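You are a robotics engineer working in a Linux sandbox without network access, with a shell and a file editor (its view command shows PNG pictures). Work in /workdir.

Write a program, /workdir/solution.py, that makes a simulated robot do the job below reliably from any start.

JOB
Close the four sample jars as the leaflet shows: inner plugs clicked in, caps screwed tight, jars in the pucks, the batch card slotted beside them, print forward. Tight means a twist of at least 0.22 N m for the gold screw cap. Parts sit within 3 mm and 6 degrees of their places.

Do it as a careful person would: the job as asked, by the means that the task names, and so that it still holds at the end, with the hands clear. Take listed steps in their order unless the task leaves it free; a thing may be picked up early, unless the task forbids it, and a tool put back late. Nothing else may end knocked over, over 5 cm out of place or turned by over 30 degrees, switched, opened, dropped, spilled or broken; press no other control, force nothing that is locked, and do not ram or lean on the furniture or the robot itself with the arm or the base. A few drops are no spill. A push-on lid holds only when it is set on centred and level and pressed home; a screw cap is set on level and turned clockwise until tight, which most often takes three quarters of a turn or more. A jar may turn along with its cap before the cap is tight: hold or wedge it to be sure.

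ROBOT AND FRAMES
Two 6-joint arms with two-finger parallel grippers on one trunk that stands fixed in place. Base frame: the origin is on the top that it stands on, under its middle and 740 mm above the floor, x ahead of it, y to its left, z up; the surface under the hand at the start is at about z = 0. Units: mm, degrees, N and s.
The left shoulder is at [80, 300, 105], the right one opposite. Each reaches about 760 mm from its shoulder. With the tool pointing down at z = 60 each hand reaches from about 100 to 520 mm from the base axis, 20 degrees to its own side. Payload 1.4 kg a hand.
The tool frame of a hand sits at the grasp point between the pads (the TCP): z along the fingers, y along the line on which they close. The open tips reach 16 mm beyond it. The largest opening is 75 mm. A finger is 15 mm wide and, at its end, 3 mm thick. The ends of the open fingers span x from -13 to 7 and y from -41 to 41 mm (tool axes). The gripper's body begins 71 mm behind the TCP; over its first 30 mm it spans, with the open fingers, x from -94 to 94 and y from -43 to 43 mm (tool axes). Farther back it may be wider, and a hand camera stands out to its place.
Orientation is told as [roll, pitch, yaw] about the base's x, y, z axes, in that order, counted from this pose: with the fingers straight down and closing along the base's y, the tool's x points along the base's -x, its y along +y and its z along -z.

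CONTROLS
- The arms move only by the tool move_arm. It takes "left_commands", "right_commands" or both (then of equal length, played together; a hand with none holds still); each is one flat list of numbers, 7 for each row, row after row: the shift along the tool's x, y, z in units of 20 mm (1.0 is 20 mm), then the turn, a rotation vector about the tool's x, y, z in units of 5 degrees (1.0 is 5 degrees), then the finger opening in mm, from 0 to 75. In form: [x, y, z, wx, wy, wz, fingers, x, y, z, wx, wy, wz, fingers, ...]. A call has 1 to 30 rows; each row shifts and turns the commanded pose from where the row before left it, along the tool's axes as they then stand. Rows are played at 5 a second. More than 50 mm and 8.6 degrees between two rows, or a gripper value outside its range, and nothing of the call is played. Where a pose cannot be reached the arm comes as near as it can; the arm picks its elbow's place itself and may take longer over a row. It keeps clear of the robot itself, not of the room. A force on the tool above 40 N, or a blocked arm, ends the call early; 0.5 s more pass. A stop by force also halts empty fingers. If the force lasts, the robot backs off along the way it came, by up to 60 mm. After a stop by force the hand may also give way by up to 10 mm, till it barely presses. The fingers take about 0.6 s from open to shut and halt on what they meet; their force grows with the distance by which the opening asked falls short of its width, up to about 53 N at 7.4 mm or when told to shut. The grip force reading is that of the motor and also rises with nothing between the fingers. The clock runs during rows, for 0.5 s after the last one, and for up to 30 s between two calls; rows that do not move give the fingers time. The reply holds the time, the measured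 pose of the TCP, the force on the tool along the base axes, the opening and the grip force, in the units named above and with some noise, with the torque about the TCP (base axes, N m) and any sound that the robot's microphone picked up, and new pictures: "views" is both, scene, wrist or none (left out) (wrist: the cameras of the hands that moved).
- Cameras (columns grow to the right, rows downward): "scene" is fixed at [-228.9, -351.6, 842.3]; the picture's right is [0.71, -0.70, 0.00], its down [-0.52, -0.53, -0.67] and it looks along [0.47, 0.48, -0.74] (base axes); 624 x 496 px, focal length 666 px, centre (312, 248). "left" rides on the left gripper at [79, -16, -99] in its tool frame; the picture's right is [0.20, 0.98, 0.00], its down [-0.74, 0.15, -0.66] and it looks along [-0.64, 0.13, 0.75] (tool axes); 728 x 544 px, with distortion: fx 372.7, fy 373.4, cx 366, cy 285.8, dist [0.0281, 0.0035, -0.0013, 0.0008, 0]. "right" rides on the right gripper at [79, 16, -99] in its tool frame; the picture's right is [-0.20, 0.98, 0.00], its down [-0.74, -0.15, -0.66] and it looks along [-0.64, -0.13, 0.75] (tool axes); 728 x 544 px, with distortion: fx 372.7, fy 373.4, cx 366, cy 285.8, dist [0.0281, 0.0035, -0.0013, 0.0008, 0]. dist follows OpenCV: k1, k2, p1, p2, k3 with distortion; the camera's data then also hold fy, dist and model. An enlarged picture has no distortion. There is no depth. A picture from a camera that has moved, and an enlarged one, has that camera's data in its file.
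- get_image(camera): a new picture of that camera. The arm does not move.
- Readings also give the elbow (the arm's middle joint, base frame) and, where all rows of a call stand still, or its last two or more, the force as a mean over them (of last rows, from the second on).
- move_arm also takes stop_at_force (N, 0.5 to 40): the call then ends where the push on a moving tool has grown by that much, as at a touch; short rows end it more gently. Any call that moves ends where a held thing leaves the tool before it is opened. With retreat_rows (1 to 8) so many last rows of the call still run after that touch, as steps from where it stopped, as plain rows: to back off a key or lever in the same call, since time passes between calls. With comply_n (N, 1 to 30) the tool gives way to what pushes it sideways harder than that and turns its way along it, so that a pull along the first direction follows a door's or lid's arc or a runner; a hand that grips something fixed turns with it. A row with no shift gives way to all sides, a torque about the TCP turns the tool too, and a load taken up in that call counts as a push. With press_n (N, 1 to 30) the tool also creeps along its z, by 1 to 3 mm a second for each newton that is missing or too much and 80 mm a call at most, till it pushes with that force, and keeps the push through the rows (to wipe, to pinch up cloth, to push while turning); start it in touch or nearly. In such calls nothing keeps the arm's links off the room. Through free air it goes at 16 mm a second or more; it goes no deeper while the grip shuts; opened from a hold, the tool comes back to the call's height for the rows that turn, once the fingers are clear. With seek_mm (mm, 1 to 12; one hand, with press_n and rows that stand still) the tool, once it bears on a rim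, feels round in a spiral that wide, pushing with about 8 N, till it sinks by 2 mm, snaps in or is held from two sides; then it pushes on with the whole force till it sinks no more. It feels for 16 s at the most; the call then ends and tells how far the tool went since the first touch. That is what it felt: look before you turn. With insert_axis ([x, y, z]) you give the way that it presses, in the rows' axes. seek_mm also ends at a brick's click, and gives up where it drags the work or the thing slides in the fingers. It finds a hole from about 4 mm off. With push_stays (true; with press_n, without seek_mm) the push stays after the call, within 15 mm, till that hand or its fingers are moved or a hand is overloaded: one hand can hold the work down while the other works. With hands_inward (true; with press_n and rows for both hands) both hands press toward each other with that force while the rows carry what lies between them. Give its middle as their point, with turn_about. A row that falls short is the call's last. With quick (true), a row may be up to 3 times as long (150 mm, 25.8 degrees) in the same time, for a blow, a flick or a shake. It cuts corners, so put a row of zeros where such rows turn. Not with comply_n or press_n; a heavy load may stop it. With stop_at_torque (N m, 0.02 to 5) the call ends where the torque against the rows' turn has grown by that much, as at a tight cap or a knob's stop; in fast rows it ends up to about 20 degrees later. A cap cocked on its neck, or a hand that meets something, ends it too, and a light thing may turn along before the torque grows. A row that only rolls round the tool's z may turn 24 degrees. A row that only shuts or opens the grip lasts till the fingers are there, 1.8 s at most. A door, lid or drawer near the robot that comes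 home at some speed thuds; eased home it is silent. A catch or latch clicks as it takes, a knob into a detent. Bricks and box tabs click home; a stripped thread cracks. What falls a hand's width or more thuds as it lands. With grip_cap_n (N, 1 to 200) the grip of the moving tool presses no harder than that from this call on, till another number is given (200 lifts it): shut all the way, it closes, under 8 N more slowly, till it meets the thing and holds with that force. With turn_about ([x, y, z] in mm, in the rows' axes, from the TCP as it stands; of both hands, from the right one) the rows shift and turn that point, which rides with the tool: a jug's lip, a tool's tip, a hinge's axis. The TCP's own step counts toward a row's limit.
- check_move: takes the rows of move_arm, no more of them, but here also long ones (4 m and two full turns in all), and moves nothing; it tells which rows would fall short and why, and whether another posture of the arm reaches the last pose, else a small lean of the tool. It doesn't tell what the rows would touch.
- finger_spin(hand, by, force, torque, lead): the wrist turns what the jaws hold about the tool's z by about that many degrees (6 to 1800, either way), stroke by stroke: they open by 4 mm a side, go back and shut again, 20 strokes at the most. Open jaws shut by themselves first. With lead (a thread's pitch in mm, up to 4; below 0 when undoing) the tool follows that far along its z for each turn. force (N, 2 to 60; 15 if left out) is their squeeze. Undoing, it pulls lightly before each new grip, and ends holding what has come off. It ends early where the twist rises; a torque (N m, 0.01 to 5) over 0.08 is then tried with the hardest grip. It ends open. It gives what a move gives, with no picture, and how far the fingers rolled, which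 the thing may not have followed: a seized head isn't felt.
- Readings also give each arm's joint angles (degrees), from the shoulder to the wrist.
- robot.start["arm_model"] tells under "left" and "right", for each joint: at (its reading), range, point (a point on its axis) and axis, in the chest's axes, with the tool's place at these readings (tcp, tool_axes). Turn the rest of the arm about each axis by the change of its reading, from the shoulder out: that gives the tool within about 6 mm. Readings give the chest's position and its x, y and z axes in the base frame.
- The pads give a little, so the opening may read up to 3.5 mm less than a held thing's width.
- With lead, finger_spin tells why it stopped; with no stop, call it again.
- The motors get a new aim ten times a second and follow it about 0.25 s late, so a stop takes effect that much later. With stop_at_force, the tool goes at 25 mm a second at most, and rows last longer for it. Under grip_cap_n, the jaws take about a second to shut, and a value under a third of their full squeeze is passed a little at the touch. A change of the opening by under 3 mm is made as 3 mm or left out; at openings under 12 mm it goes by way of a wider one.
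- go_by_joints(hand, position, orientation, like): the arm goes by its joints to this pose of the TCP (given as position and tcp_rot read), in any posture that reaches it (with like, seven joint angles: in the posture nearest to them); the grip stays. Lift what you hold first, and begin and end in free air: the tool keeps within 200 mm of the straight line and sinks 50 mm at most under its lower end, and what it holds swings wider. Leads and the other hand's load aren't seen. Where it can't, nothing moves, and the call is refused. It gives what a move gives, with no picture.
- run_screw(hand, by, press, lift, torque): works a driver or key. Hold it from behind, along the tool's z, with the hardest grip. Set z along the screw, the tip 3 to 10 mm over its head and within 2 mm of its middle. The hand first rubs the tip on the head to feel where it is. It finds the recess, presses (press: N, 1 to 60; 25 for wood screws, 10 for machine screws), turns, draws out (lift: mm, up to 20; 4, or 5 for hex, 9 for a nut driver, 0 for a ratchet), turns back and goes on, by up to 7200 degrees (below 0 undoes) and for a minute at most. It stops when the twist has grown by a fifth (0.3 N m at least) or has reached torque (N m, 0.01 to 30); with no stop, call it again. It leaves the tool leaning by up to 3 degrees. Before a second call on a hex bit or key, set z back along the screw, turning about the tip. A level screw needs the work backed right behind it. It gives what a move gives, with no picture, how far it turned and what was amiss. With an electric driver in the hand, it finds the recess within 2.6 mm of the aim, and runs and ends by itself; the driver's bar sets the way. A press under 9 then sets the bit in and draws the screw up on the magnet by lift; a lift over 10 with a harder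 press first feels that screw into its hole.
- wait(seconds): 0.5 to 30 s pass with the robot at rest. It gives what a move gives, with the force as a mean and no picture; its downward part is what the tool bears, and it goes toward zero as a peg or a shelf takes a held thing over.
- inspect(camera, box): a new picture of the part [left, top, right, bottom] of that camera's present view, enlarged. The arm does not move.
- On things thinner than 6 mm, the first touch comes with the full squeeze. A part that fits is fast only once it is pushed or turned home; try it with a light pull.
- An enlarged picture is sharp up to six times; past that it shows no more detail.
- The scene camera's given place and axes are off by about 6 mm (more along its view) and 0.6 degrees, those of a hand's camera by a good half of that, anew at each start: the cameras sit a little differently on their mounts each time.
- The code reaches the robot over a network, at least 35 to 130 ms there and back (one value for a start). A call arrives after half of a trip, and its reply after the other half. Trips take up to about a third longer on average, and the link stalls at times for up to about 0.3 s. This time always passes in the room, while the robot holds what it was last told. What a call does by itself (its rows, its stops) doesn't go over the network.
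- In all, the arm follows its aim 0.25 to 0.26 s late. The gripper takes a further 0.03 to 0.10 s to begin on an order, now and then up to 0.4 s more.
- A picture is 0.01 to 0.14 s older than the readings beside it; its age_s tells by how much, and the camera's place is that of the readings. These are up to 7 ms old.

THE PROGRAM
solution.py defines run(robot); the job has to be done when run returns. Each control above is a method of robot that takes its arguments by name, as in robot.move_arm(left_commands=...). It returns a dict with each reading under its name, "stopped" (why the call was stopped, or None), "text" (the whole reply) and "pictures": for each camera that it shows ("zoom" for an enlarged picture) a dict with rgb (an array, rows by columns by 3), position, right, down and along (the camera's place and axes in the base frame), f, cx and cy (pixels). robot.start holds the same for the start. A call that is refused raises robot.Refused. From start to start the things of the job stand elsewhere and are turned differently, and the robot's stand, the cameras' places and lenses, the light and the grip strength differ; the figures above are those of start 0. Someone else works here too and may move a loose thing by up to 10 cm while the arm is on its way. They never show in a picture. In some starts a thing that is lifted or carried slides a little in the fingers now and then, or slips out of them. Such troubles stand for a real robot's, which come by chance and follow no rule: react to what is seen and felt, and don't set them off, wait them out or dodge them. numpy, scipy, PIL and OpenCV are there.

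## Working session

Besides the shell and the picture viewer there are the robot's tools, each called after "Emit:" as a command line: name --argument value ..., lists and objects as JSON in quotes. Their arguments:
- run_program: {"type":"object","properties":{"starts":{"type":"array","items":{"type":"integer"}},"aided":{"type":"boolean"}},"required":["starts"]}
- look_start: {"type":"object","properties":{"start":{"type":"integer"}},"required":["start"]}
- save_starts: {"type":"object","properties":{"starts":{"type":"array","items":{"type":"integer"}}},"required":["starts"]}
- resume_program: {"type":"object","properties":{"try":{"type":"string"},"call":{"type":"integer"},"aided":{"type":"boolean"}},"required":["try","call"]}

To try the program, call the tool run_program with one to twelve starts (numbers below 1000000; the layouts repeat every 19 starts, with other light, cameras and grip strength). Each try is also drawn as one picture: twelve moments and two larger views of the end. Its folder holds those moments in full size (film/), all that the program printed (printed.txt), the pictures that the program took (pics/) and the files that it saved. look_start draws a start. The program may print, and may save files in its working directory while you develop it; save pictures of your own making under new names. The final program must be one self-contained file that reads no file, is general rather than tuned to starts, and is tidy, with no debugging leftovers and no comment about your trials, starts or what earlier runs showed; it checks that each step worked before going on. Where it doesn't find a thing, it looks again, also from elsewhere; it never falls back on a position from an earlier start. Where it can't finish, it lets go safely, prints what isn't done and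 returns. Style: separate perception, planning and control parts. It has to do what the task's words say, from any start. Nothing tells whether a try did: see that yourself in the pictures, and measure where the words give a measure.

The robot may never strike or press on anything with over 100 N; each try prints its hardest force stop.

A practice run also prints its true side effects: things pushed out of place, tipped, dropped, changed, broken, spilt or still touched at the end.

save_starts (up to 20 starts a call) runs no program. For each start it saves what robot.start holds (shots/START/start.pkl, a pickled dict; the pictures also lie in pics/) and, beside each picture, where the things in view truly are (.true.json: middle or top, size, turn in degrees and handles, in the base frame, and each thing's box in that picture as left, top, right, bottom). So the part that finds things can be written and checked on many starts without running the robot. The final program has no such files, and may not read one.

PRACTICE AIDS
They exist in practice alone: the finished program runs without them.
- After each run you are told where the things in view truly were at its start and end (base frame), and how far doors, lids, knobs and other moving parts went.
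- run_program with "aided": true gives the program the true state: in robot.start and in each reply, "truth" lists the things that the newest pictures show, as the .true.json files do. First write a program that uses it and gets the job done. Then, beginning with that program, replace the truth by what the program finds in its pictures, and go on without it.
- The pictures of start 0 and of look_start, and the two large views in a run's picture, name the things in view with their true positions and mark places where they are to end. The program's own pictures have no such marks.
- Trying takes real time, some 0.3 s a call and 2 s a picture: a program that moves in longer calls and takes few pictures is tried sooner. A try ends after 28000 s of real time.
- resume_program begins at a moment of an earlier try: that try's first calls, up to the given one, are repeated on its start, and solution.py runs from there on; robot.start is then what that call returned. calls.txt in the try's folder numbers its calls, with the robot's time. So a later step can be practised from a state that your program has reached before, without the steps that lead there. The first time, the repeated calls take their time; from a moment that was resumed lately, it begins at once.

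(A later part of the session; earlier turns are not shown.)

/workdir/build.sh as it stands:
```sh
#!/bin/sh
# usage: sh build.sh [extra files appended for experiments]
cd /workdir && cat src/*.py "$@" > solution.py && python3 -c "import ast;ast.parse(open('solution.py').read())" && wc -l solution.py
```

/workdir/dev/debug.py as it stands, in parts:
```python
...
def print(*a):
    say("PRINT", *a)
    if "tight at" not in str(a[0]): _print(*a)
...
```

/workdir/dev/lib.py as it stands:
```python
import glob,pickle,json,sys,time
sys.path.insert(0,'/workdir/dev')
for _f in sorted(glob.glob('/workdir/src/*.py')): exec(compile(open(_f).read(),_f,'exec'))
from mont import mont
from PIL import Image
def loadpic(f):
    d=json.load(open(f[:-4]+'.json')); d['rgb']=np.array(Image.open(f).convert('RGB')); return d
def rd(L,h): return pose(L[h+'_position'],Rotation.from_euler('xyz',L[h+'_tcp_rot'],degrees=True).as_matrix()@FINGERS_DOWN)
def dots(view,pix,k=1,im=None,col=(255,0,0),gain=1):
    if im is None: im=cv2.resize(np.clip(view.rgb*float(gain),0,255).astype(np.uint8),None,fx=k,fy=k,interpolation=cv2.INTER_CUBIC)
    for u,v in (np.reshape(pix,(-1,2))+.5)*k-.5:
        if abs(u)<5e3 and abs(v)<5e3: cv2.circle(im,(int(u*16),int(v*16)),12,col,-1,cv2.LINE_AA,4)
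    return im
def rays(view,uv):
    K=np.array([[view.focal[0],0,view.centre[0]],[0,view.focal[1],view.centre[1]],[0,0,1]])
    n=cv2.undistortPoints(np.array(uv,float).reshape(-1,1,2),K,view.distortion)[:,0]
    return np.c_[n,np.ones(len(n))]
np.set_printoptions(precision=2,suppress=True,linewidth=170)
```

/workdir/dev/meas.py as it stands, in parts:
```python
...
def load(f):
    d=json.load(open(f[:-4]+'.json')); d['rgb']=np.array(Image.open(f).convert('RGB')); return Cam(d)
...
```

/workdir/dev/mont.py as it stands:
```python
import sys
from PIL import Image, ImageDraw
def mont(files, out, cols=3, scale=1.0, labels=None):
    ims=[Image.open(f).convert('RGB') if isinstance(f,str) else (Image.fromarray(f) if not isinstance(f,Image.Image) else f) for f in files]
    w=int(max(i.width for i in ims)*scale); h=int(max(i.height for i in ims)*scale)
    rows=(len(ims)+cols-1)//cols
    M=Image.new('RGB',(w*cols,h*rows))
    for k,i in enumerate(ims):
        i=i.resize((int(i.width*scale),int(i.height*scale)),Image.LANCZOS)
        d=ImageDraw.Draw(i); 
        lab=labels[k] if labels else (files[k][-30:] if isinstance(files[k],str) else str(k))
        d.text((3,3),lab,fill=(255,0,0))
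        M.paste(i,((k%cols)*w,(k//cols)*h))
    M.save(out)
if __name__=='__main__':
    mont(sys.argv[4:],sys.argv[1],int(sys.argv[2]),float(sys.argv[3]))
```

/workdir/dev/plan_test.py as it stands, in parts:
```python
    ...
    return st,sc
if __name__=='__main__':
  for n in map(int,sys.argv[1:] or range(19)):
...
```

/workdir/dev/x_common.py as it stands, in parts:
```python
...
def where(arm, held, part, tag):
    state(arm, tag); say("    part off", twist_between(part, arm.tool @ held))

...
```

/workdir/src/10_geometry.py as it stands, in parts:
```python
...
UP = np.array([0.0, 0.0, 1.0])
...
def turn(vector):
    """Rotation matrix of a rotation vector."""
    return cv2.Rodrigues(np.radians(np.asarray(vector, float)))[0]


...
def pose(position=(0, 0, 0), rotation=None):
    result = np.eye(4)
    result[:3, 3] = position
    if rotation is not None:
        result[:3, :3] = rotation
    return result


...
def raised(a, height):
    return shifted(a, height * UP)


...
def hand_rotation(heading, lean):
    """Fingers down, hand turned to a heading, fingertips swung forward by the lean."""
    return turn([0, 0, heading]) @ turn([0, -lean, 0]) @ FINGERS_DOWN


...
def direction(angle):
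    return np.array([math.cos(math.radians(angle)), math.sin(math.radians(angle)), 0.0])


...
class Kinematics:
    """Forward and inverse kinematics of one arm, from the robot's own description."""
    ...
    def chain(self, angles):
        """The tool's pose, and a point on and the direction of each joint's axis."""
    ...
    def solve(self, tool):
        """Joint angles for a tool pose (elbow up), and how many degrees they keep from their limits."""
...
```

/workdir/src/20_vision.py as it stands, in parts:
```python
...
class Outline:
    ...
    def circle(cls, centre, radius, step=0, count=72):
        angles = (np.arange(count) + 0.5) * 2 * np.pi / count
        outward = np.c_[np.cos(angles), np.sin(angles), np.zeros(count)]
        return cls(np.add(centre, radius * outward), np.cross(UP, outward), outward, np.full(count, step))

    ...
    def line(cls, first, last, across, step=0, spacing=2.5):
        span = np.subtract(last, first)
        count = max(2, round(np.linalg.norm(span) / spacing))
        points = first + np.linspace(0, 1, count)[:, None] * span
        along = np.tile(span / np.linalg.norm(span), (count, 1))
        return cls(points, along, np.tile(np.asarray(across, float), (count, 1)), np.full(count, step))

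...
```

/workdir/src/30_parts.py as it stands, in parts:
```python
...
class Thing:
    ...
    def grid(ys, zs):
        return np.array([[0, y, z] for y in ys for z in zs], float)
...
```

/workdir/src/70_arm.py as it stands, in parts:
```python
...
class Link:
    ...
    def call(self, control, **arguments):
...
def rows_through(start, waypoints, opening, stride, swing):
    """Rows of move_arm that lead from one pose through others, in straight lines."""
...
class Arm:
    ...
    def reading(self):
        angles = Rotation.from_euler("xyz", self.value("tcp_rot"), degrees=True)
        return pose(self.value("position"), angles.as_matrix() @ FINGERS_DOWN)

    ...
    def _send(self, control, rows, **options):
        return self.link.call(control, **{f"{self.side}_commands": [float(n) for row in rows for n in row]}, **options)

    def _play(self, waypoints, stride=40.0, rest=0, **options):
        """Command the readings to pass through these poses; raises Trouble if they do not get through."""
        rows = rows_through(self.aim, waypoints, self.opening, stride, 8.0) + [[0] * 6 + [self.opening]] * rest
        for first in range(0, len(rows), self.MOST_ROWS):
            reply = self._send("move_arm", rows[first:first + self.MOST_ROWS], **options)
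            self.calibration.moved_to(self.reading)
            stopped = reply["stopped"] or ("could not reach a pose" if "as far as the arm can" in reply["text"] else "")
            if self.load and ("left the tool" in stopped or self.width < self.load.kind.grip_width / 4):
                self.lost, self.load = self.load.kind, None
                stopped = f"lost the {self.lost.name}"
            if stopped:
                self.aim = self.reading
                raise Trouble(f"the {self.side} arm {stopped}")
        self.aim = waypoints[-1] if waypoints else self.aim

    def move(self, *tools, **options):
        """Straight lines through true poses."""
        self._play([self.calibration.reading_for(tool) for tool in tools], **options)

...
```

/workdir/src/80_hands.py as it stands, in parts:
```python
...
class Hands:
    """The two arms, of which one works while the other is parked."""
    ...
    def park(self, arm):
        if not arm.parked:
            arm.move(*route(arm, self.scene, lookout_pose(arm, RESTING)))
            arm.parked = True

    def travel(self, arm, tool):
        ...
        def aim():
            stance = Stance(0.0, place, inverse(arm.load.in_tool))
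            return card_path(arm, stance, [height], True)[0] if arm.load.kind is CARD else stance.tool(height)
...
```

View /workdir/runs/024_start8/film.png

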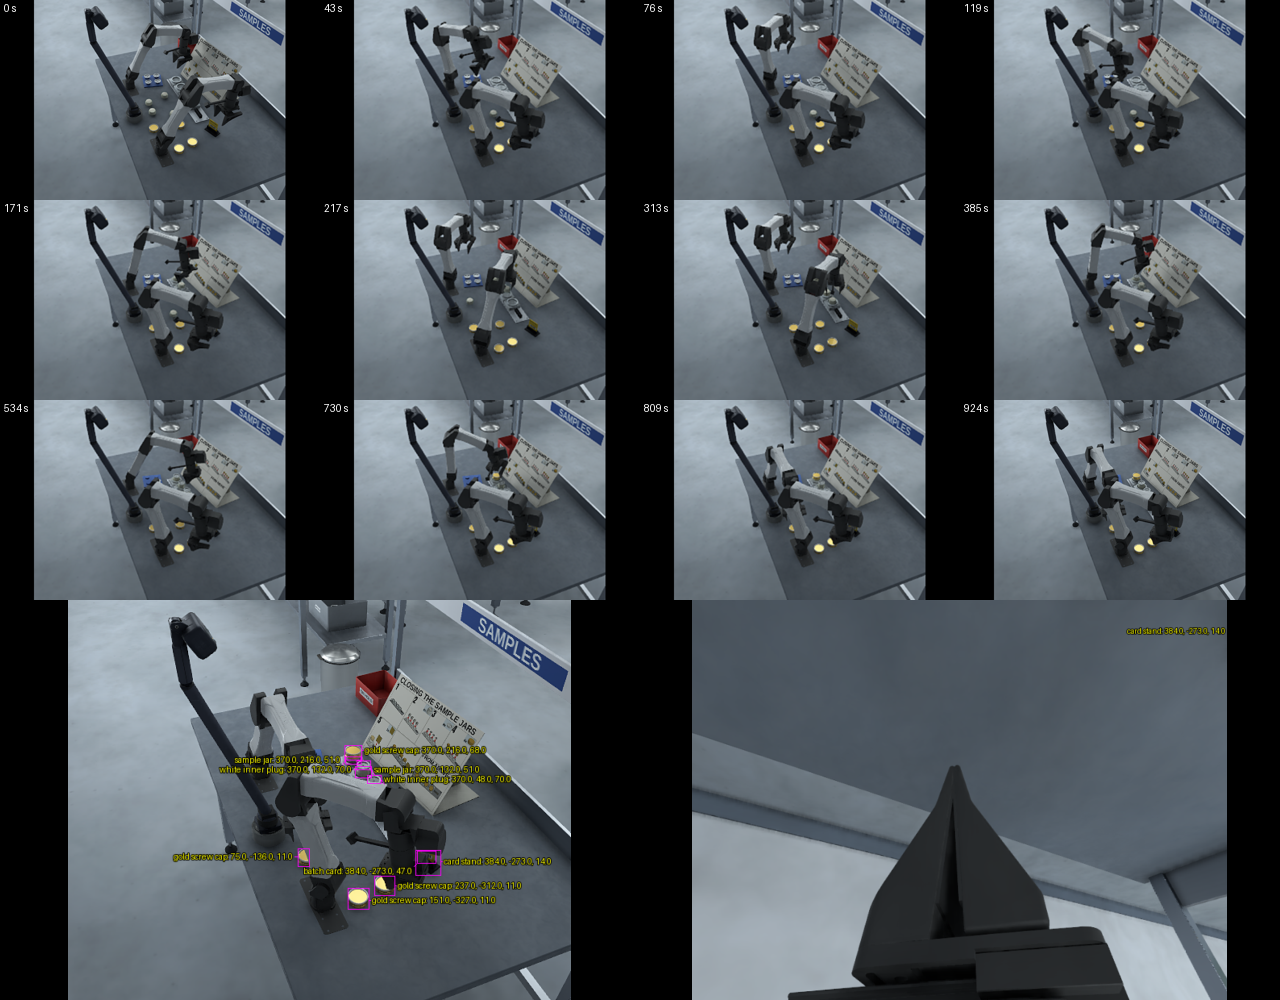

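```bash
cd /workdir/dev && cat > showlog.py <<'E'
# usage: showlog.py run side first last
from lib import *
d=glob.glob(f'/workdir/runs/{sys.argv[1]}*')[0]; side=sys.argv[2]
LOG=pickle.load(open(d+'/log.pkl','rb'))[1]
for n in range(int(sys.argv[3]),int(sys.argv[4])+1):
    c,a,r=LOG[n-1]
    if c!='move_arm': print(n,c,r['text'][:150] if c=='check_move' else ''); continue
    s='left' if 'left_commands' in a else 'right'
    rows=np.array(a[s+'_commands']).reshape(-1,7); R=rd(r,s)[:3,:3]
    print(n,s[0],f"t{r['t']:.1f} rows{len(rows)} d",R@rows[:,:3].sum(0)*20,'rot',rows[:,3:6].sum(0)*5,'f',rows[-1,6],'| pos',r[s+'_position'],'F',r[s+'_force'],'w',r[s+'_width'],r[s+'_finger_force'],r['stopped'] or '')
E
python3 showlog.py 024_start2 r 341 347; echo; python3 showlog.py 024_start2 r 1082 1087; echo; python3 showlog.py 024_start8 l 395 407; echo;  python3 showlog.py 024_start8 l 930 937; echo; python3 showlog.py 024_start8 r 154 163; grep -n "#39[5-9]\|#40[0-9]" ../runs/024_start8/dev.txt | cut -c1-200
```

```text
341 get_image 
342 r t343.4 rows4 d [  0.38   0.1  -63.52] rot [-0.05 -0.07  0.14] f 60.0 | pos [204.6, 185.0, 51.7] F [0.9, 4.1, 0.5] w 59.7 0.0 
343 get_image 
344 r t344.5 rows1 d [-2.12 -1.04  1.56] rot [-0.63 -0.1   0.06] f 60.0 | pos [203.6, 182.9, 52.6] F [1.1, 5.8, 1.7] w 59.7 0.0 
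345 r t345.3 rows1 d [-1.14  1.09  0.66] rot [0.01 0.1  0.16] f 60.0 | pos [202.9, 183.8, 53.6] F [-0.8, -1.6, -0.6] w 59.7 0.0 
346 r t346.3 rows2 d [ -0.53   0.38 -10.92] rot [0.15 0.2  0.24] f 60.0 | pos [202.2, 184.9, 47.8] F [0.7, 1.1, 0.5] w 59.7 0.1 
347 r t347.5 rows2 d [0. 0. 0.] rot [0. 0. 0.] f 71.7 | pos [202.2, 185.3, 47.7] F [0.9, 0.6, 0.4] w 71.7 0.0 

1082 get_image 
1083 r t912.2 rows4 d [  0.06  -0.1  -22.97] rot [0.03 0.01 0.03] f 72.0 | pos [421.0, -12.1, 101.4] F [-0.6, 0.5, 0.0] w 72.0 0.2 
1084 r t913.0 rows1 d [ 1.49 -1.99 -0.08] rot [ 0.18  0.15 -0.17] f 72.0 | pos [422.3, -12.6, 101.2] F [2.4, 0.6, 0.2] w 72.0 0.1 
1085 r t913.8 rows1 d [ 0.19 -1.49  0.11] rot [-0.12  0.14  0.  ] f 72.0 | pos [423.2, -14.2, 101.1] F [1.1, 1.6, -0.2] w 72.0 0.2 
1086 r t915.0 rows3 d [ -0.72   0.28 -21.79] rot [-0.11  0.14  0.  ] f 72.0 | pos [422.5, -14.5, 83.3] F [4.9, 2.7, 2.2] w 72.0 0.0 
1087 r t916.0 rows2 d [0. 0. 0.] rot [0. 0. 0.] f 75.0 | pos [422.0, -14.8, 81.9] F [0.3, -0.7, 0.5] w 75.0 0.1 

395 l t405.3 rows12 d [-134.81   92.23   13.64] rot [ -5.79  -0.4  -21.42] f 60.0 | pos [264.5, 327.6, 116.3] F [0.8, -0.1, 0.1] w 60.2 0.1 
396 get_image 
397 l t407.2 rows4 d [ -0.03   0.53 -64.39] rot [-0.11 -0.14  0.01] f 60.0 | pos [264.4, 328.1, 53.5] F [0.2, 1.1, 2.4] w 60.2 0.1 
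398 get_image 
399 l t408.3 rows1 d [-1.16  1.06 -1.01] rot [ 0.03 -0.18 -0.04] f 60.0 | pos [262.2, 329.4, 51.6] F [1.5, 0.2, 0.4] w 60.2 0.1 
400 l t409.1 rows1 d [ 1.04 -0.23  0.89] rot [ 0.07 -0.38  0.16] f 60.0 | pos [263.4, 329.8, 51.8] F [1.2, -0.2, 0.9] w 60.2 0.1 
401 l t410.1 rows2 d [-0.16 -0.53 -9.86] rot [-0.1  -0.07  0.25] f 60.0 | pos [263.7, 328.6, 43.6] F [1.1, 0.8, 1.7] w 60.2 0.1 
402 l t410.9 rows1 d [-0.58  0.59 -1.64] rot [ 0.11  0.43 -0.14] f 60.0 | pos [262.1, 328.9, 39.4] F [-2.4, -0.8, -0.9] w 60.2 0.0 
403 l t411.7 rows1 d [1.04 0.3  2.55] rot [ 0.06 -0.36  0.07] f 60.0 | pos [262.2, 328.9, 40.7] F [1.7, 1.0, 0.2] w 60.2 0.1 
404 l t412.6 rows1 d [0.94 0.3  1.26] rot [ 0.03 -0.27 -0.03] f 60.0 | pos [264.2, 330.4, 43.4] F [1.3, -0.3, 0.3] w 60.2 0.0 
405 l t414.8 rows2 d [0. 0. 0.] rot [0. 0. 0.] f 0.0 | pos [264.4, 330.1, 44.0] F [-0.4, 0.6, -0.3] w 42.9 14.2 
406 l t416.4 rows1 d [-1.01 -1.29  9.09] rot [-0.04  0.13  0.06] f 0.0 | pos [262.6, 330.5, 52.8] F [0.4, -0.2, 1.1] w 25.3 0.0 stopped in row 1 (left hand): the held thing left the tool; the commanded pose is now the measured one
407 l t417.6 rows2 d [0. 0. 0.] rot [0. 0. 0.] f 37.3 | pos [262.7, 329.7, 52.8] F [0.8, -0.9, 0.2] w 37.3 0.0 

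930 get_image 
931 l t794.2 rows4 d [ -1.32  -1.95 -53.64] rot [ 0.03  0.11 -0.03] f 72.0 | pos [64.7, -139.3, 58.5] F [-0.1, -1.8, 1.5] w 71.7 0.0 
932 get_image 
933 l t795.3 rows1 d [-0.33 -0.11 -2.6 ] rot [0.06 0.42 0.2 ] f 72.0 | pos [63.7, -138.6, 53.6] F [0.3, 1.8, 0.0] w 71.7 0.0 
934 l t796.1 rows1 d [ 0.67 -0.83  2.31] rot [-0.34 -0.68  0.08] f 72.0 | pos [63.5, -140.5, 53.5] F [-0.2, 2.1, -0.9] w 71.7 0.0 
935 l t796.9 rows1 d [0.88 1.05 2.39] rot [ 0.12 -0.19 -0.04] f 72.0 | pos [64.7, -140.5, 55.7] F [-0.1, -1.1, 0.4] w 71.7 0.0 
936 l t798.1 rows3 d [ -0.75   0.56 -21.84] rot [0.02 0.13 0.12] f 72.0 | pos [62.9, -139.3, 38.3] F [-0.1, -3.6, 0.7] w 71.7 0.1 
937 l t799.1 rows2 d [0. 0. 0.] rot [0. 0. 0.] f 75.0 | pos [63.9, -139.1, 36.2] F [0.1, -0.2, 0.5] w 74.7 0.0 

154 r t291.6 rows2 d [  0.83   1.33 -12.81] rot [-0.11 -0.18 -0.42] f 0.0 | pos [366.7, -34.5, 80.4] F [-5.5, -3.4, -2.8] w 52.6 26.9 
155 get_image 
156 r t292.6 rows1 d [ 0.06  0.08 -3.04] rot [0.07 0.04 0.  ] f 0.0 | pos [367.0, -33.6, 80.2] F [2.4, 2.6, 0.0] w 52.6 26.7 
157 r t293.4 rows1 d [-0.85  1.87 -1.04] rot [ 0.22 -0.25 -0.4 ] f 0.0 | pos [364.5, -31.8, 75.4] F [0.0, 0.8, -1.0] w 52.6 26.5 
158 r t294.2 rows1 d [1.65 0.06 3.77] rot [ 0.22 -0.46 -0.02] f 0.0 | pos [365.4, -33.0, 77.4] F [-1.6, 0.0, -2.1] w 52.6 26.7 
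159 r t295.0 rows1 d [0.74 1.29 1.77] rot [ 0.17 -0.26 -0.21] f 0.0 | pos [365.5, -31.2, 79.0] F [0.0, -0.5, -2.4] w 52.6 26.8 
160 r t296.8 rows6 d [  0.74  -0.32 -16.83] rot [-0.1  -0.17  0.31] f 0.0 | pos [366.5, -31.2, 67.1] F [-1.1, 0.6, 0.6] w 52.6 26.8 
161 r t297.6 rows1 d [ 0.06 -0.05  5.39] rot [ 0.01 -0.01  0.01] f 0.0 | pos [366.5, -31.4, 69.5] F [-1.4, -0.4, -1.9] w 52.6 27.1 
162 r t298.8 rows2 d [0. 0. 0.] rot [0. 0. 0.] f 75.0 | pos [367.7, -29.8, 70.3] F [-0.7, 0.7, -0.6] w 74.6 0.0 
163 r t300.4 rows5 d [ 1.18  0.92 47.8 ] rot [ 0.32 -0.72 -0.23] f 75.0 | pos [368.3, -29.3, 118.2] F [-0.2, 0.0, -0.6] w 74.6 0.0 
81:[405 #396]   confirm plug True 0.89/124 R0.85/94 [258.9 323.2  20. ] moved [-0.  -0.3  0. ] T[264, 329]z[20.0, 27.0]t0y-103
82:[407 #398]   confirm plug True 0.91/128 r0.81/34 [259.4 322.9  20. ] moved [ 0.5 -0.3  0. ] T[264, 329]z[20.0, 27.0]t0y-103
83:[415 #405]   grip w 42.9 14.2
84:[416 #406]    * stopped in row 1 (left hand): the held thing left the tool; the commanded pose is now the measured one
85:[416 #406] PRINT the plug of puck 2: the left arm lost the plug
86:[416 #406]   RECOVER
```

```bash
cd /workdir/dev && python3 - <<'E'
from lib import *
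import collections
for run in ('024_start2','024_start8'):
    LOG=pickle.load(open(f'/workdir/runs/{run}/log.pkl','rb'))[1]
    C=collections.Counter()
    import re
    for c,a,r in LOG:
        if c=='check_move': C[re.sub(r'[\d.]+','N',r['text'])[:400]]+=1
    for k,v in C.most_common(8): print(v,k)
    print()
st=pickle.load(open('/workdir/shots/0/start.pkl','rb'))
K=Kinematics(st,'left'); print(K.base,K.points,K.limits,K.zero,K.links,K.shoulder,K.wrist_in_tool)
E
```

```text
102 every row is in reach
66 right hand would fall short: row N, N, N, N, N, N, N, N, N (row N: the arm would meet the other arm; short by N mm and N degrees; no clear posture reaches the last pose from here)
65 right hand would fall short: row N, N, N, N, N, N, N, N (row N: the arm would meet the other arm; short by N mm and N degrees; no clear posture reaches the last pose from here)
41 right hand would fall short: row N, N, N, N, N, N, N, N, N, N (row N: the arm would meet the other arm; short by N mm and N degrees; no clear posture reaches the last pose from here)
41 right hand would fall short: row N, N, N, N, N, N, N, N, N, N, N (row N: the arm would meet the other arm; short by N mm and N degrees; no clear posture reaches the last pose from here)
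35 left hand would fall short: row N, N, N (row N: the arm would meet the robot's body; short by N mm and N degrees; no clear posture reaches the last pose from here; it does with the tool turned by [-N, N, -N] degrees about the base axes)
33 right hand would fall short: row N, N, N, N, N, N, N (row N: the arm would meet the other arm; short by N mm and N degrees; no clear posture reaches the last pose from here)
29 left hand would fall short: row N, N, N (row N: the arm would meet the robot's body; short by N mm and N degrees; no clear posture reaches the last pose from here; it does with the tool turned by [N, N, N] degrees about the base axes)

143 every row is in reach
44 left hand would fall short: row N, N, N (row N: the arm would meet the robot's body; short by N mm and N degrees; no clear posture reaches the last pose from here; it does with the tool turned by [-N, N, -N] degrees about the base axes)
43 left hand would fall short: row N, N, N, N (row N: the arm would meet the robot's body; short by N mm and N degrees; no clear posture reaches the last pose from here; it does with the tool turned by [-N, N, -N] degrees about the base axes)
26 left hand would fall short: row N, N, N, N, N, N, N, N, N (row N: the arm would meet the other arm; short by N mm and N degrees; another posture of the arm reaches the last pose)
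20 left hand would fall short: row N, N, N, N, N (row N: the arm would meet the other arm; short by N mm and N degrees; another posture of the arm reaches the last pose)
18 left hand would fall short: row N, N, N, N, N, N, N, N, N (row N: the arm would meet the other arm; short by N mm and N degrees; no clear posture reaches the last pose from here; it does with the tool turned by [-N, N, -N] degrees about the base axes)
16 left hand would fall short: row N, N, N, N, N, N, N, N, N (row N: the arm would meet the other arm; short by N mm and N degrees; no clear posture reaches the last pose from here; it does with the tool turned by [N, -N, N] degrees about the base axes)
16 left hand would fall short: row N, N, N, N (row N: the arm would meet the other arm; short by N mm and N degrees; another posture of the arm reaches the last pose)

[ 59.9 300.    0. ] [[ 59.9 300.   63.9]
 [ 79.9 299.8 104.8]
 [194.4 299.1 342.7]
 [446.4 297.6 353. ]
 [484.1 297.3 278.1]
 [443.7 297.5 243.8]] [[-148.  173.]
 [ -88.  118.]
 [   2.  175.]
 [ -88.   88.]
 [   2.  178.]
 [-118.  118.]] [ 0.36 25.69 75.73 79.98 89.76  0.28] [237.9 +114.5j   10.3 +252.j   -73.93  -1.84j] (104.8+20.000863086810377j) [ -44.      0.03 -166.3 ]
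```

```bash
cd /workdir/dev && cat > fric.py <<'E'
from lib import *
import matplotlib; matplotlib.use('Agg'); import matplotlib.pyplot as plt
def series(run,side):
    st,LOG=pickle.load(open(f'/workdir/runs/{run}/log.pkl','rb'))[:2]
    K=Kinematics(st,side); cmd=rd(st,side); out=[]; prevq=K.solve(cmd)[0]; prevc=prevq.copy()
    for n,(c,a,r) in enumerate(LOG):
        if c!='move_arm' or side+'_commands' not in a: continue
        rows=np.array(a[side+'_commands']).reshape(-1,7); cs=[prevc]
        for row in rows:
            cmd=cmd@pose(row[:3]*20,turn(row[3:6]*5)); cs.append(K.solve(cmd)[0])
        q=K.solve(rd(r,side))[0]
        if r['stopped'] or 'as far as' in r['text']: break
        out.append(dict(n=n+1,c=cs[-1],q=q,dc=cs[-1]-prevc,dq=q-prevq,cs=np.array(cs),F=np.array(r[side+'_force']),e0=prevq-prevc,rest=np.all(rows[-1,:6]==0),w=r[side+'_width']))
        prevq,prevc=q,cs[-1]
    return out
if __name__=='__main__':
    fig,ax=plt.subplots(3,6,figsize=(20,11))
    for k,(run,side) in enumerate((('024_start2','left'),('024_start2','right'),('024_start8','left'))):
        S=[s for s in series(run,side) if np.linalg.norm(s['F'])<6.5]
        for j in range(6):
            dq=np.array([s['dq'][j] for s in S]); e=np.array([s['q'][j]-s['c'][j] for s in S]); dc=np.array([s['dc'][j] for s in S])
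            ax[k,j].scatter(np.arcsinh(dc*2),e,c=np.where(np.abs(dq)<0.05,'r','b'),s=6); ax[k,j].grid(); ax[k,j].set_ylim(-1.5,1.5); ax[k,j].set_title(f'{run} {side} j{j}')
    plt.tight_layout(); plt.savefig('/workdir/v/a.png',dpi=80)
E
python3 fric.py
```

```text
Traceback (most recent call last):
  File "/workdir/dev/fric.py", line 2, in <module>
    import matplotlib; matplotlib.use('Agg'); import matplotlib.pyplot as plt
    ^^^^^^^^^^^^^^^^^
ModuleNotFoundError: No module named 'matplotlib'
```

View /workdir/v/a.png

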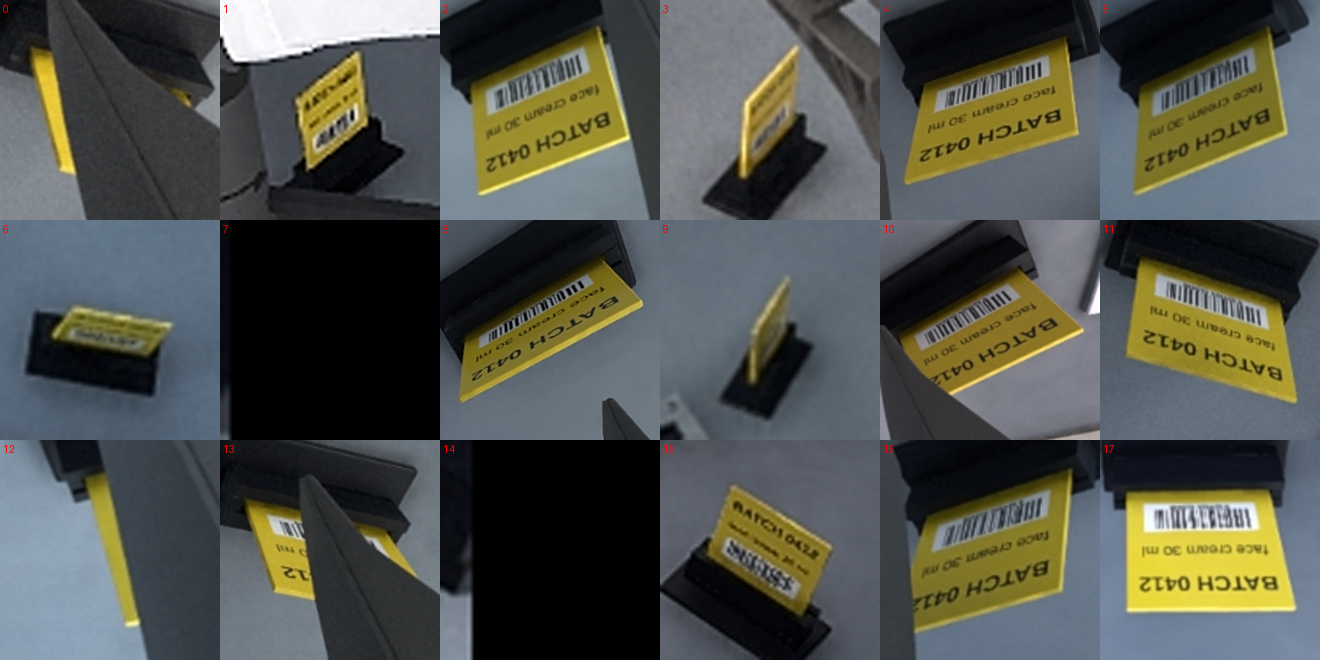

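```bash
cd /workdir/dev && cat > plot.py <<'E'
import numpy as np, cv2
def scatter(sets,xl,yl,title='',size=(300,280),ticks=(1,0.5)):
    W,H=size; im=np.full((H,W,3),255,np.uint8)
    X=lambda x:((np.asarray(x)-xl[0])/(xl[1]-xl[0])*W); Y=lambda y:(H-(np.asarray(y)-yl[0])/(yl[1]-yl[0])*H)
    for x in np.arange(np.ceil(xl[0]/ticks[0])*ticks[0],xl[1],ticks[0]): cv2.line(im,(int(X(x)),0),(int(X(x)),H),(120,)*3 if abs(x)<1e-6 else (220,)*3)
    for y in np.arange(np.ceil(yl[0]/ticks[1])*ticks[1],yl[1],ticks[1]): cv2.line(im,(0,int(Y(y))),(W,int(Y(y))),(120,)*3 if abs(y)<1e-6 else (220,)*3)
    for x,y,col in sets:
        for u,v in zip(X(x),Y(y)):
            if abs(u)<1e4 and abs(v)<1e4: cv2.circle(im,(int(u*4),int(v*4)),6,col,-1,cv2.LINE_AA,2)
    cv2.putText(im,title,(3,12),0,.4,(0,0,0)); cv2.rectangle(im,(0,0),(W-1,H-1),(0,0,0)); return im
def grid(ims,cols,path='/workdir/v/a.png'):
    ims=ims+[255+0*ims[0]]*(-len(ims)%cols); cv2.imwrite(path,np.vstack([np.hstack(ims[i:i+cols]) for i in range(0,len(ims),cols)])[...,::-1])
E
python3 - <<'E'
s=open('fric.py').read()
s=s.replace("import matplotlib; matplotlib.use('Agg'); import matplotlib.pyplot as plt","from plot import *")
s=s[:s.index("if __name__")]+'''if __name__=='__main__':
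    ims=[]
    for k,(run,side) in enumerate((('024_start2','left'),('024_start2','right'),('024_start8','left'))):
        S=[s for s in series(run,side) if np.linalg.norm(s['F'])<6.5]
        for j in range(6):
            dq=np.array([s['dq'][j] for s in S]); e=np.array([s['q'][j]-s['c'][j] for s in S]); dc=np.arcsinh(2*np.array([s['dc'][j] for s in S])); m=np.abs(dq)<0.05
            ims.append(scatter([(dc[m],e[m],(255,0,0)),(dc[~m],e[~m],(0,0,255))],(-5,5),(-1.5,1.5),f'{run} {side} j{j}',(250,300)))
    grid(ims,6)
'''
open('fric.py','w').write(s)
E
python3 fric.py
```

```text
(no output)
```

View /workdir/v/a.png

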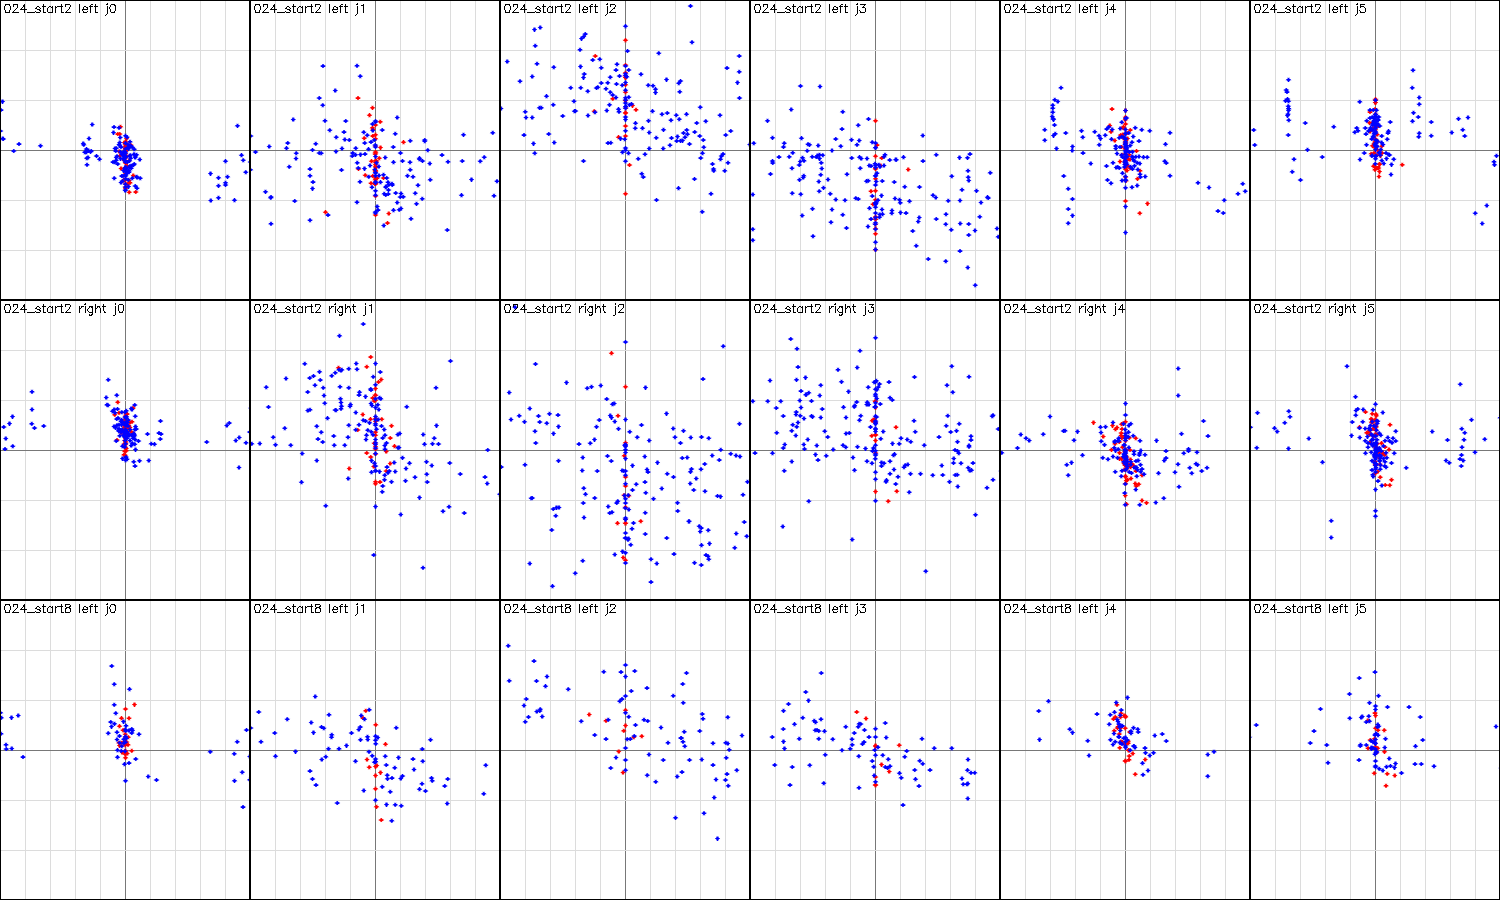

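```bash
cd /workdir && cat > dev/x_creep.py <<'E'


import pickle
def run(robot):
    np.set_printoptions(precision=1, suppress=True, linewidth=200)
    out = open("dev.txt", "w"); h = Hands(robot); h.scene.things = []
    arm = h.arms[1]
    def q(): return arm.kinematics.solve(arm.reading)[0]
    for r, lean in ((450, 19), (230, 12)):
        top = pose(arm.foot + r * direction(0) + 140 * UP, hand_rotation(0, lean))
        h.travel(arm, top)
        for k, (dz, stride) in enumerate(((-10, 8), (10, 8), (-10, 8), (10, 8), (-10, 2), (10, 2), (-10, 8), (-3, 8), (-3, 8), (16, 8))):
            top = raised(top, dz); arm.move(top, stride=stride); errs = []
            for _ in range(8):
                errs.append(arm.reading[:3, 3] - arm.aim[:3, 3]); h.link.call("wait", seconds=0.5)
            e = np.array(errs)
            print(r, dz, stride, "z", e[:, 2], "x", e[:, 0], "y", e[:, 1], file=out)
    # self collision map
    rng = np.random.default_rng(0); data = []
    h.park(h.arms[0]); h.travel(arm, pose(arm.foot + [300, 0, 130], hand_rotation(0, 10)))
    while len(data) < 700:
        b = rng.uniform(-20, 40); lean = rng.uniform(-40, 35)
        t = pose(arm.foot + rng.uniform(70, 230) * direction(b) + rng.choice([20, 40, 70, 110]) * UP, hand_rotation(b + rng.uniform(-110, 110), lean))
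        if arm.kinematics.solve(t)[1] < 1: continue
        first, last = arm.kinematics.solve(arm.aim)[0], arm.kinematics.solve(t)[0]
        way = [arm.kinematics.chain(a)[0] for a in np.linspace(first, last, 7)[1:-1]]
        way = [raised(w, max(0, 60 - w[2, 3])) for w in way] + [t]
        txt = arm._send("check_move", rows_through(arm.aim, way, 72.0, 1e3, 180.0))["text"]
        data.append((t, txt))
    pickle.dump((dict(robot.start, pictures=None), data), open("self.pkl", "wb"))
E
sh build.sh dev/x_creep.py
```

```text
1960 solution.py
```

Emit:
run_program --starts '[7]' --aided true

```text
start 7: the program ran to its end; ended at 239 s after 884 calls; force stops 0; side effects: none; picture: runs/025_start7/film.png
truly, at the start (base frame, mm): sample jar middle [259.0, 249.0, 21.0], turned -90.0 degrees; sample jar middle [338.0, 312.0, 21.0], turned -58.0 degrees; sample jar middle [207.0, 338.0, 21.0], turned 15.0 degrees; sample jar middle [333.0, 142.0, 21.0], turned -53.0 degrees; batch card middle [437.0, -64.0, 47.0], turned -100.0 degrees; white inner plug middle [249.0, 530.0, 24.0], turned -88.0 degrees; gold screw cap middle [106.0, 86.0, 11.0], turned -99.0 degrees; white inner plug middle [252.0, 464.0, 24.0], turned -88.0 degrees; gold screw cap middle [203.0, 49.0, 11.0], turned -43.0 degrees; white inner plug middle [315.0, 532.0, 24.0], turned -88.0 degrees; gold screw cap middle [310.0, 51.0, 11.0], turned -90.0 degrees; white inner plug middle [317.0, 466.0, 24.0], turned -88.0 degrees; gold screw cap middle [266.0, -69.0, 11.0], turned 102.0 degrees; plug board middle [283.0, 498.0, 10.0], turned -88.0 degrees; card stand middle [437.0, -64.0, 14.0], turned -100.0 degrees; leaflet middle [661.0, 231.0, 133.0], turned -84.0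 degrees
truly, at the end (base frame, mm): sample jar middle [259.0, 249.0, 21.0], turned -90.0 degrees; sample jar middle [338.0, 312.0, 21.0], turned -58.0 degrees; sample jar middle [207.0, 338.0, 21.0], turned 15.0 degrees; sample jar middle [333.0, 142.0, 21.0], turned -53.0 degrees; batch card middle [437.0, -64.0, 47.0], turned -100.0 degrees; white inner plug middle [249.0, 530.0, 24.0], turned -88.0 degrees; gold screw cap middle [106.0, 86.0, 11.0], turned -99.0 degrees; white inner plug middle [252.0, 464.0, 24.0], turned -88.0 degrees; gold screw cap middle [203.0, 49.0, 11.0], turned -43.0 degrees; white inner plug middle [315.0, 532.0, 24.0], turned -88.0 degrees; gold screw cap middle [310.0, 51.0, 11.0], turned -90.0 degrees; white inner plug middle [317.0, 466.0, 24.0], turned -88.0 degrees; plug board middle [283.0, 498.0, 10.0], turned -88.0 degrees; card stand middle [437.0, -64.0, 14.0], turned -100.0 degrees
```

```bash
cd /workdir && cat runs/025_start7/dev.txt; cd dev; python3 - <<'E'
from lib import *
import re,collections
st,data=pickle.load(open('../runs/025_start7/self.pkl','rb'))
C=collections.Counter(re.sub(r'[\d.-]+','N',t)[:120] for _,t in data)
for k,v in C.most_common(12): print(v,k)
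E
```

```text
450 -10 8 z [-0.6 -0.7 -0.7 -0.7 -0.7 -0.7 -0.7 -0.7] x [-0. -0. -0. -0. -0. -0. -0. -0.] y [2.3 2.3 2.2 2.2 2.2 2.2 2.2 2.1]
450 10 8 z [1.6 1.6 1.7 1.7 1.7 1.7 1.7 1.7] x [-0.6 -0.5 -0.5 -0.5 -0.5 -0.5 -0.5 -0.4] y [2.8 2.8 2.8 2.8 2.8 2.8 2.8 2.8]
450 -10 8 z [-1.3 -1.5 -1.5 -1.5 -1.5 -1.5 -1.4 -1.4] x [-1.1 -1.1 -1.1 -1.1 -1.1 -1.1 -1.1 -1.1] y [0.9 0.9 0.9 0.9 0.9 0.8 0.8 0.8]
450 10 8 z [2.6 2.7 2.6 2.6 2.6 2.6 2.6 2.6] x [-0.6 -0.6 -0.6 -0.6 -0.6 -0.6 -0.6 -0.6] y [1.4 1.4 1.4 1.4 1.4 1.4 1.4 1.4]
450 -10 2 z [-1.5 -1.6 -1.5 -1.5 -1.5 -1.5 -1.5 -1.5] x [0.3 0.3 0.3 0.3 0.3 0.3 0.3 0.3] y [0.7 0.8 0.8 0.7 0.7 0.7 0.7 0.7]
450 10 2 z [1.2 1.6 1.6 1.6 1.6 1.6 1.7 1.7] x [0.1 0.  0.  0.  0.1 0.1 0.1 0.1] y [1.4 0.9 0.9 0.8 0.8 0.8 0.8 0.8]
450 -10 8 z [-2.1 -1.9 -1.9 -1.9 -1.9 -1.9 -1.9 -1.9] x [-0.  -0.2 -0.3 -0.3 -0.3 -0.3 -0.3 -0.3] y [1.5 0.6 0.6 0.6 0.6 0.6 0.6 0.6]
450 -3 8 z [-1.6 -1.4 -1.4 -1.4 -1.4 -1.4 -1.4 -1.4] x [-0.5 -0.5 -0.5 -0.5 -0.6 -0.6 -0.6 -0.6] y [0.8 0.6 0.6 0.6 0.6 0.5 0.5 0.5]
450 -3 8 z [-1.3 -2.5 -2.5 -2.5 -2.5 -2.5 -2.5 -2.5] x [ 0.1 -0.5 -0.5 -0.6 -0.6 -0.6 -0.6 -0.6] y [-0.4 -0.2 -0.2 -0.2 -0.2 -0.2 -0.2 -0.2]
450 16 8 z [2.1 2.1 2.1 2.1 2.1 2.1 2.1 2.1] x [-1.2 -1.1 -1.1 -1.1 -1.1 -1.1 -1.1 -1.1] y [0.5 0.4 0.4 0.4 0.4 0.4 0.4 0.5]
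230 -10 8 z [-0.6 -0.6 -0.6 -0.6 -0.6 -0.6 -0.6 -0.6] x [0.5 0.5 0.5 0.4 0.4 0.4 0.4 0.4] y [-0.2 -0.2 -0.2 -0.2 -0.2 -0.2 -0.2 -0.2]
230 10 8 z [-1.2 -1.1 -1.1 -1.1 -1.1 -1.  -1.  -1. ] x [1.  1.1 1.1 1.1 1.1 1.1 1.2 1.2] y [ 0.  -0.3 -0.3 -0.3 -0.3 -0.3 -0.3 -0.3]
230 -10 8 z [0.7 0.7 0.7 0.6 0.6 0.6 0.6 0.6] x [1.3 1.3 1.3 1.3 1.3 1.3 1.3 1.3] y [-0.2 -0.1 -0.1 -0.1 -0.1 -0.1 -0.1 -0.1]
230 10 8 z [-1.2 -1.2 -1.1 -1.1 -1.1 -1.1 -1.  -1. ] x [0.4 0.4 0.4 0.4 0.5 0.5 0.5 0.5] y [-0.5 -0.5 -0.5 -0.5 -0.5 -0.5 -0.5 -0.5]
230 -10 2 z [0.3 0.3 0.3 0.3 0.3 0.3 0.3 0.3] x [0.8 0.8 0.8 0.7 0.7 0.7 0.7 0.7] y [-0.4 -0.3 -0.3 -0.3 -0.3 -0.3 -0.3 -0.3]
230 10 2 z [-1.9 -1.9 -1.9 -1.9 -1.8 -1.8 -1.8 -1.8] x [-0.4 -0.3 -0.3 -0.3 -0.3 -0.3 -0.3 -0.3] y [-0.6 -0.6 -0.6 -0.6 -0.6 -0.6 -0.6 -0.6]
230 -10 8 z [1.9 1.9 1.9 1.9 1.8 1.8 1.8 1.8] x [0.5 0.5 0.5 0.5 0.5 0.5 0.5 0.5] y [ 0.1 -0.2 -0.1 -0.1 -0.1 -0.1 -0.1 -0.1]
230 -3 8 z [1.9 1.9 1.8 1.8 1.8 1.8 1.8 1.8] x [0.7 0.7 0.6 0.6 0.6 0.6 0.6 0.6] y [0. 0. 0. 0. 0. 0. 0. 0.]
230 -3 8 z [1.7 1.8 1.8 1.8 1.8 1.7 1.7 1.7] x [0.6 0.5 0.5 0.5 0.5 0.5 0.5 0.5] y [ 0.2 -0.2 -0.2 -0.2 -0.2 -0.2 -0.2 -0.2]
230 16 8 z [0.1 0.1 0.1 0.1 0.1 0.1 0.1 0.1] x [1.  1.  1.  1.  1.  1.  1.  1.1] y [-1.2 -1.2 -1.2 -1.2 -1.2 -1.2 -1.2 -1.2]
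498 every row is in reach
141 right hand would fall short: row N (row N: the arm would meet the robot's body; short by N mm and N degrees; no clear po
53 right hand would fall short: row N, N (row N: the arm would meet the robot's body; short by N mm and N degrees; no clear
7 right hand would fall short: row N, N, N (row N: the arm would meet the robot's body; short by N mm and N degrees; no cl
1 right hand would fall short: row N (row N: the arm would meet the robot's body; short by N mm and N degrees; another pos
```

```bash
cd /workdir/dev && python3 - <<'E'
from fric import *
ims=[]
for run,side in (('024_start2','left'),('024_start2','right'),('024_start8','left'),('017_start14','left')):
    S=[s for s in series(run,side) if np.linalg.norm(s['F'])<6.5]
    for j in range(4):
        e=np.array([s['q'][j]-s['c'][j] for s in S]); 
        # local bias: median of neighbours
        bias=np.array([np.median(e[max(0,i-6):i+7]) for i in range(len(e))])
        m=np.array([np.abs(s['dc']).max()<1.2 and len(s['cs'])==2 for s in S])
        dq=np.array([s['dq'][j] for s in S])[m]; dc=np.array([s['dc'][j] for s in S])[m]; e0=np.array([s['e0'][j] for s in S])[m]-bias[m]
        A=np.c_[dc,e0]; co=np.linalg.lstsq(A,dq,rcond=None)[0]
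        print(run,side,j,m.sum(),'alpha,beta',co,'res',(dq-A@co).std().round(2),'sd e',(e-bias).std().round(2),'sd dc',dc.std().round(2),'bias',np.median(e).round(2))
        ims.append(scatter([(dc-e0,dq,(0,0,255))],(-1.5,1.5),(-1.5,1.5),f'{run} {side} j{j} x=dc-e0 y=dq',(300,240),(.5,.5)))
grid(ims,4)
E
```

```text
024_start2 left 0 57 alpha,beta [ 0.82 -0.67] res 0.07 sd e 0.12 sd dc 0.13 bias -0.08
024_start2 left 1 57 alpha,beta [ 0.68 -0.5 ] res 0.12 sd e 0.21 sd dc 0.22 bias -0.13
024_start2 left 2 57 alpha,beta [ 0.79 -0.85] res 0.22 sd e 0.3 sd dc 0.47 bias 0.42
024_start2 left 3 57 alpha,beta [ 0.8  -0.82] res 0.17 sd e 0.25 sd dc 0.45 bias -0.31
024_start2 right 0 66 alpha,beta [ 0.61 -0.82] res 0.07 sd e 0.12 sd dc 0.14 bias 0.21
024_start2 right 1 66 alpha,beta [ 0.71 -0.22] res 0.17 sd e 0.34 sd dc 0.32 bias 0.17
024_start2 right 2 66 alpha,beta [ 0.77 -0.41] res 0.28 sd e 0.39 sd dc 0.44 bias -0.26
024_start2 right 3 66 alpha,beta [ 0.82 -0.56] res 0.24 sd e 0.3 sd dc 0.42 bias 0.18
024_start8 left 0 28 alpha,beta [ 0.69 -0.51] res 0.1 sd e 0.17 sd dc 0.14 bias 0.11
024_start8 left 1 28 alpha,beta [ 0.49 -0.64] res 0.12 sd e 0.23 sd dc 0.25 bias -0.09
024_start8 left 2 28 alpha,beta [ 0.87 -0.8 ] res 0.15 sd e 0.3 sd dc 0.45 bias 0.2
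024_start8 left 3 28 alpha,beta [ 0.77 -0.75] res 0.15 sd e 0.23 sd dc 0.41 bias 0.02
017_start14 left 0 37 alpha,beta [ 0.51 -0.81] res 0.08 sd e 0.14 sd dc 0.13 bias 0.01
017_start14 left 1 37 alpha,beta [ 0.67 -0.33] res 0.1 sd e 0.24 sd dc 0.19 bias 0.1
017_start14 left 2 37 alpha,beta [ 0.62 -0.68] res 0.11 sd e 0.26 sd dc 0.22 bias -0.01
017_start14 left 3 37 alpha,beta [ 0.84 -0.74] res 0.11 sd e 0.23 sd dc 0.23 bias 0.2
```

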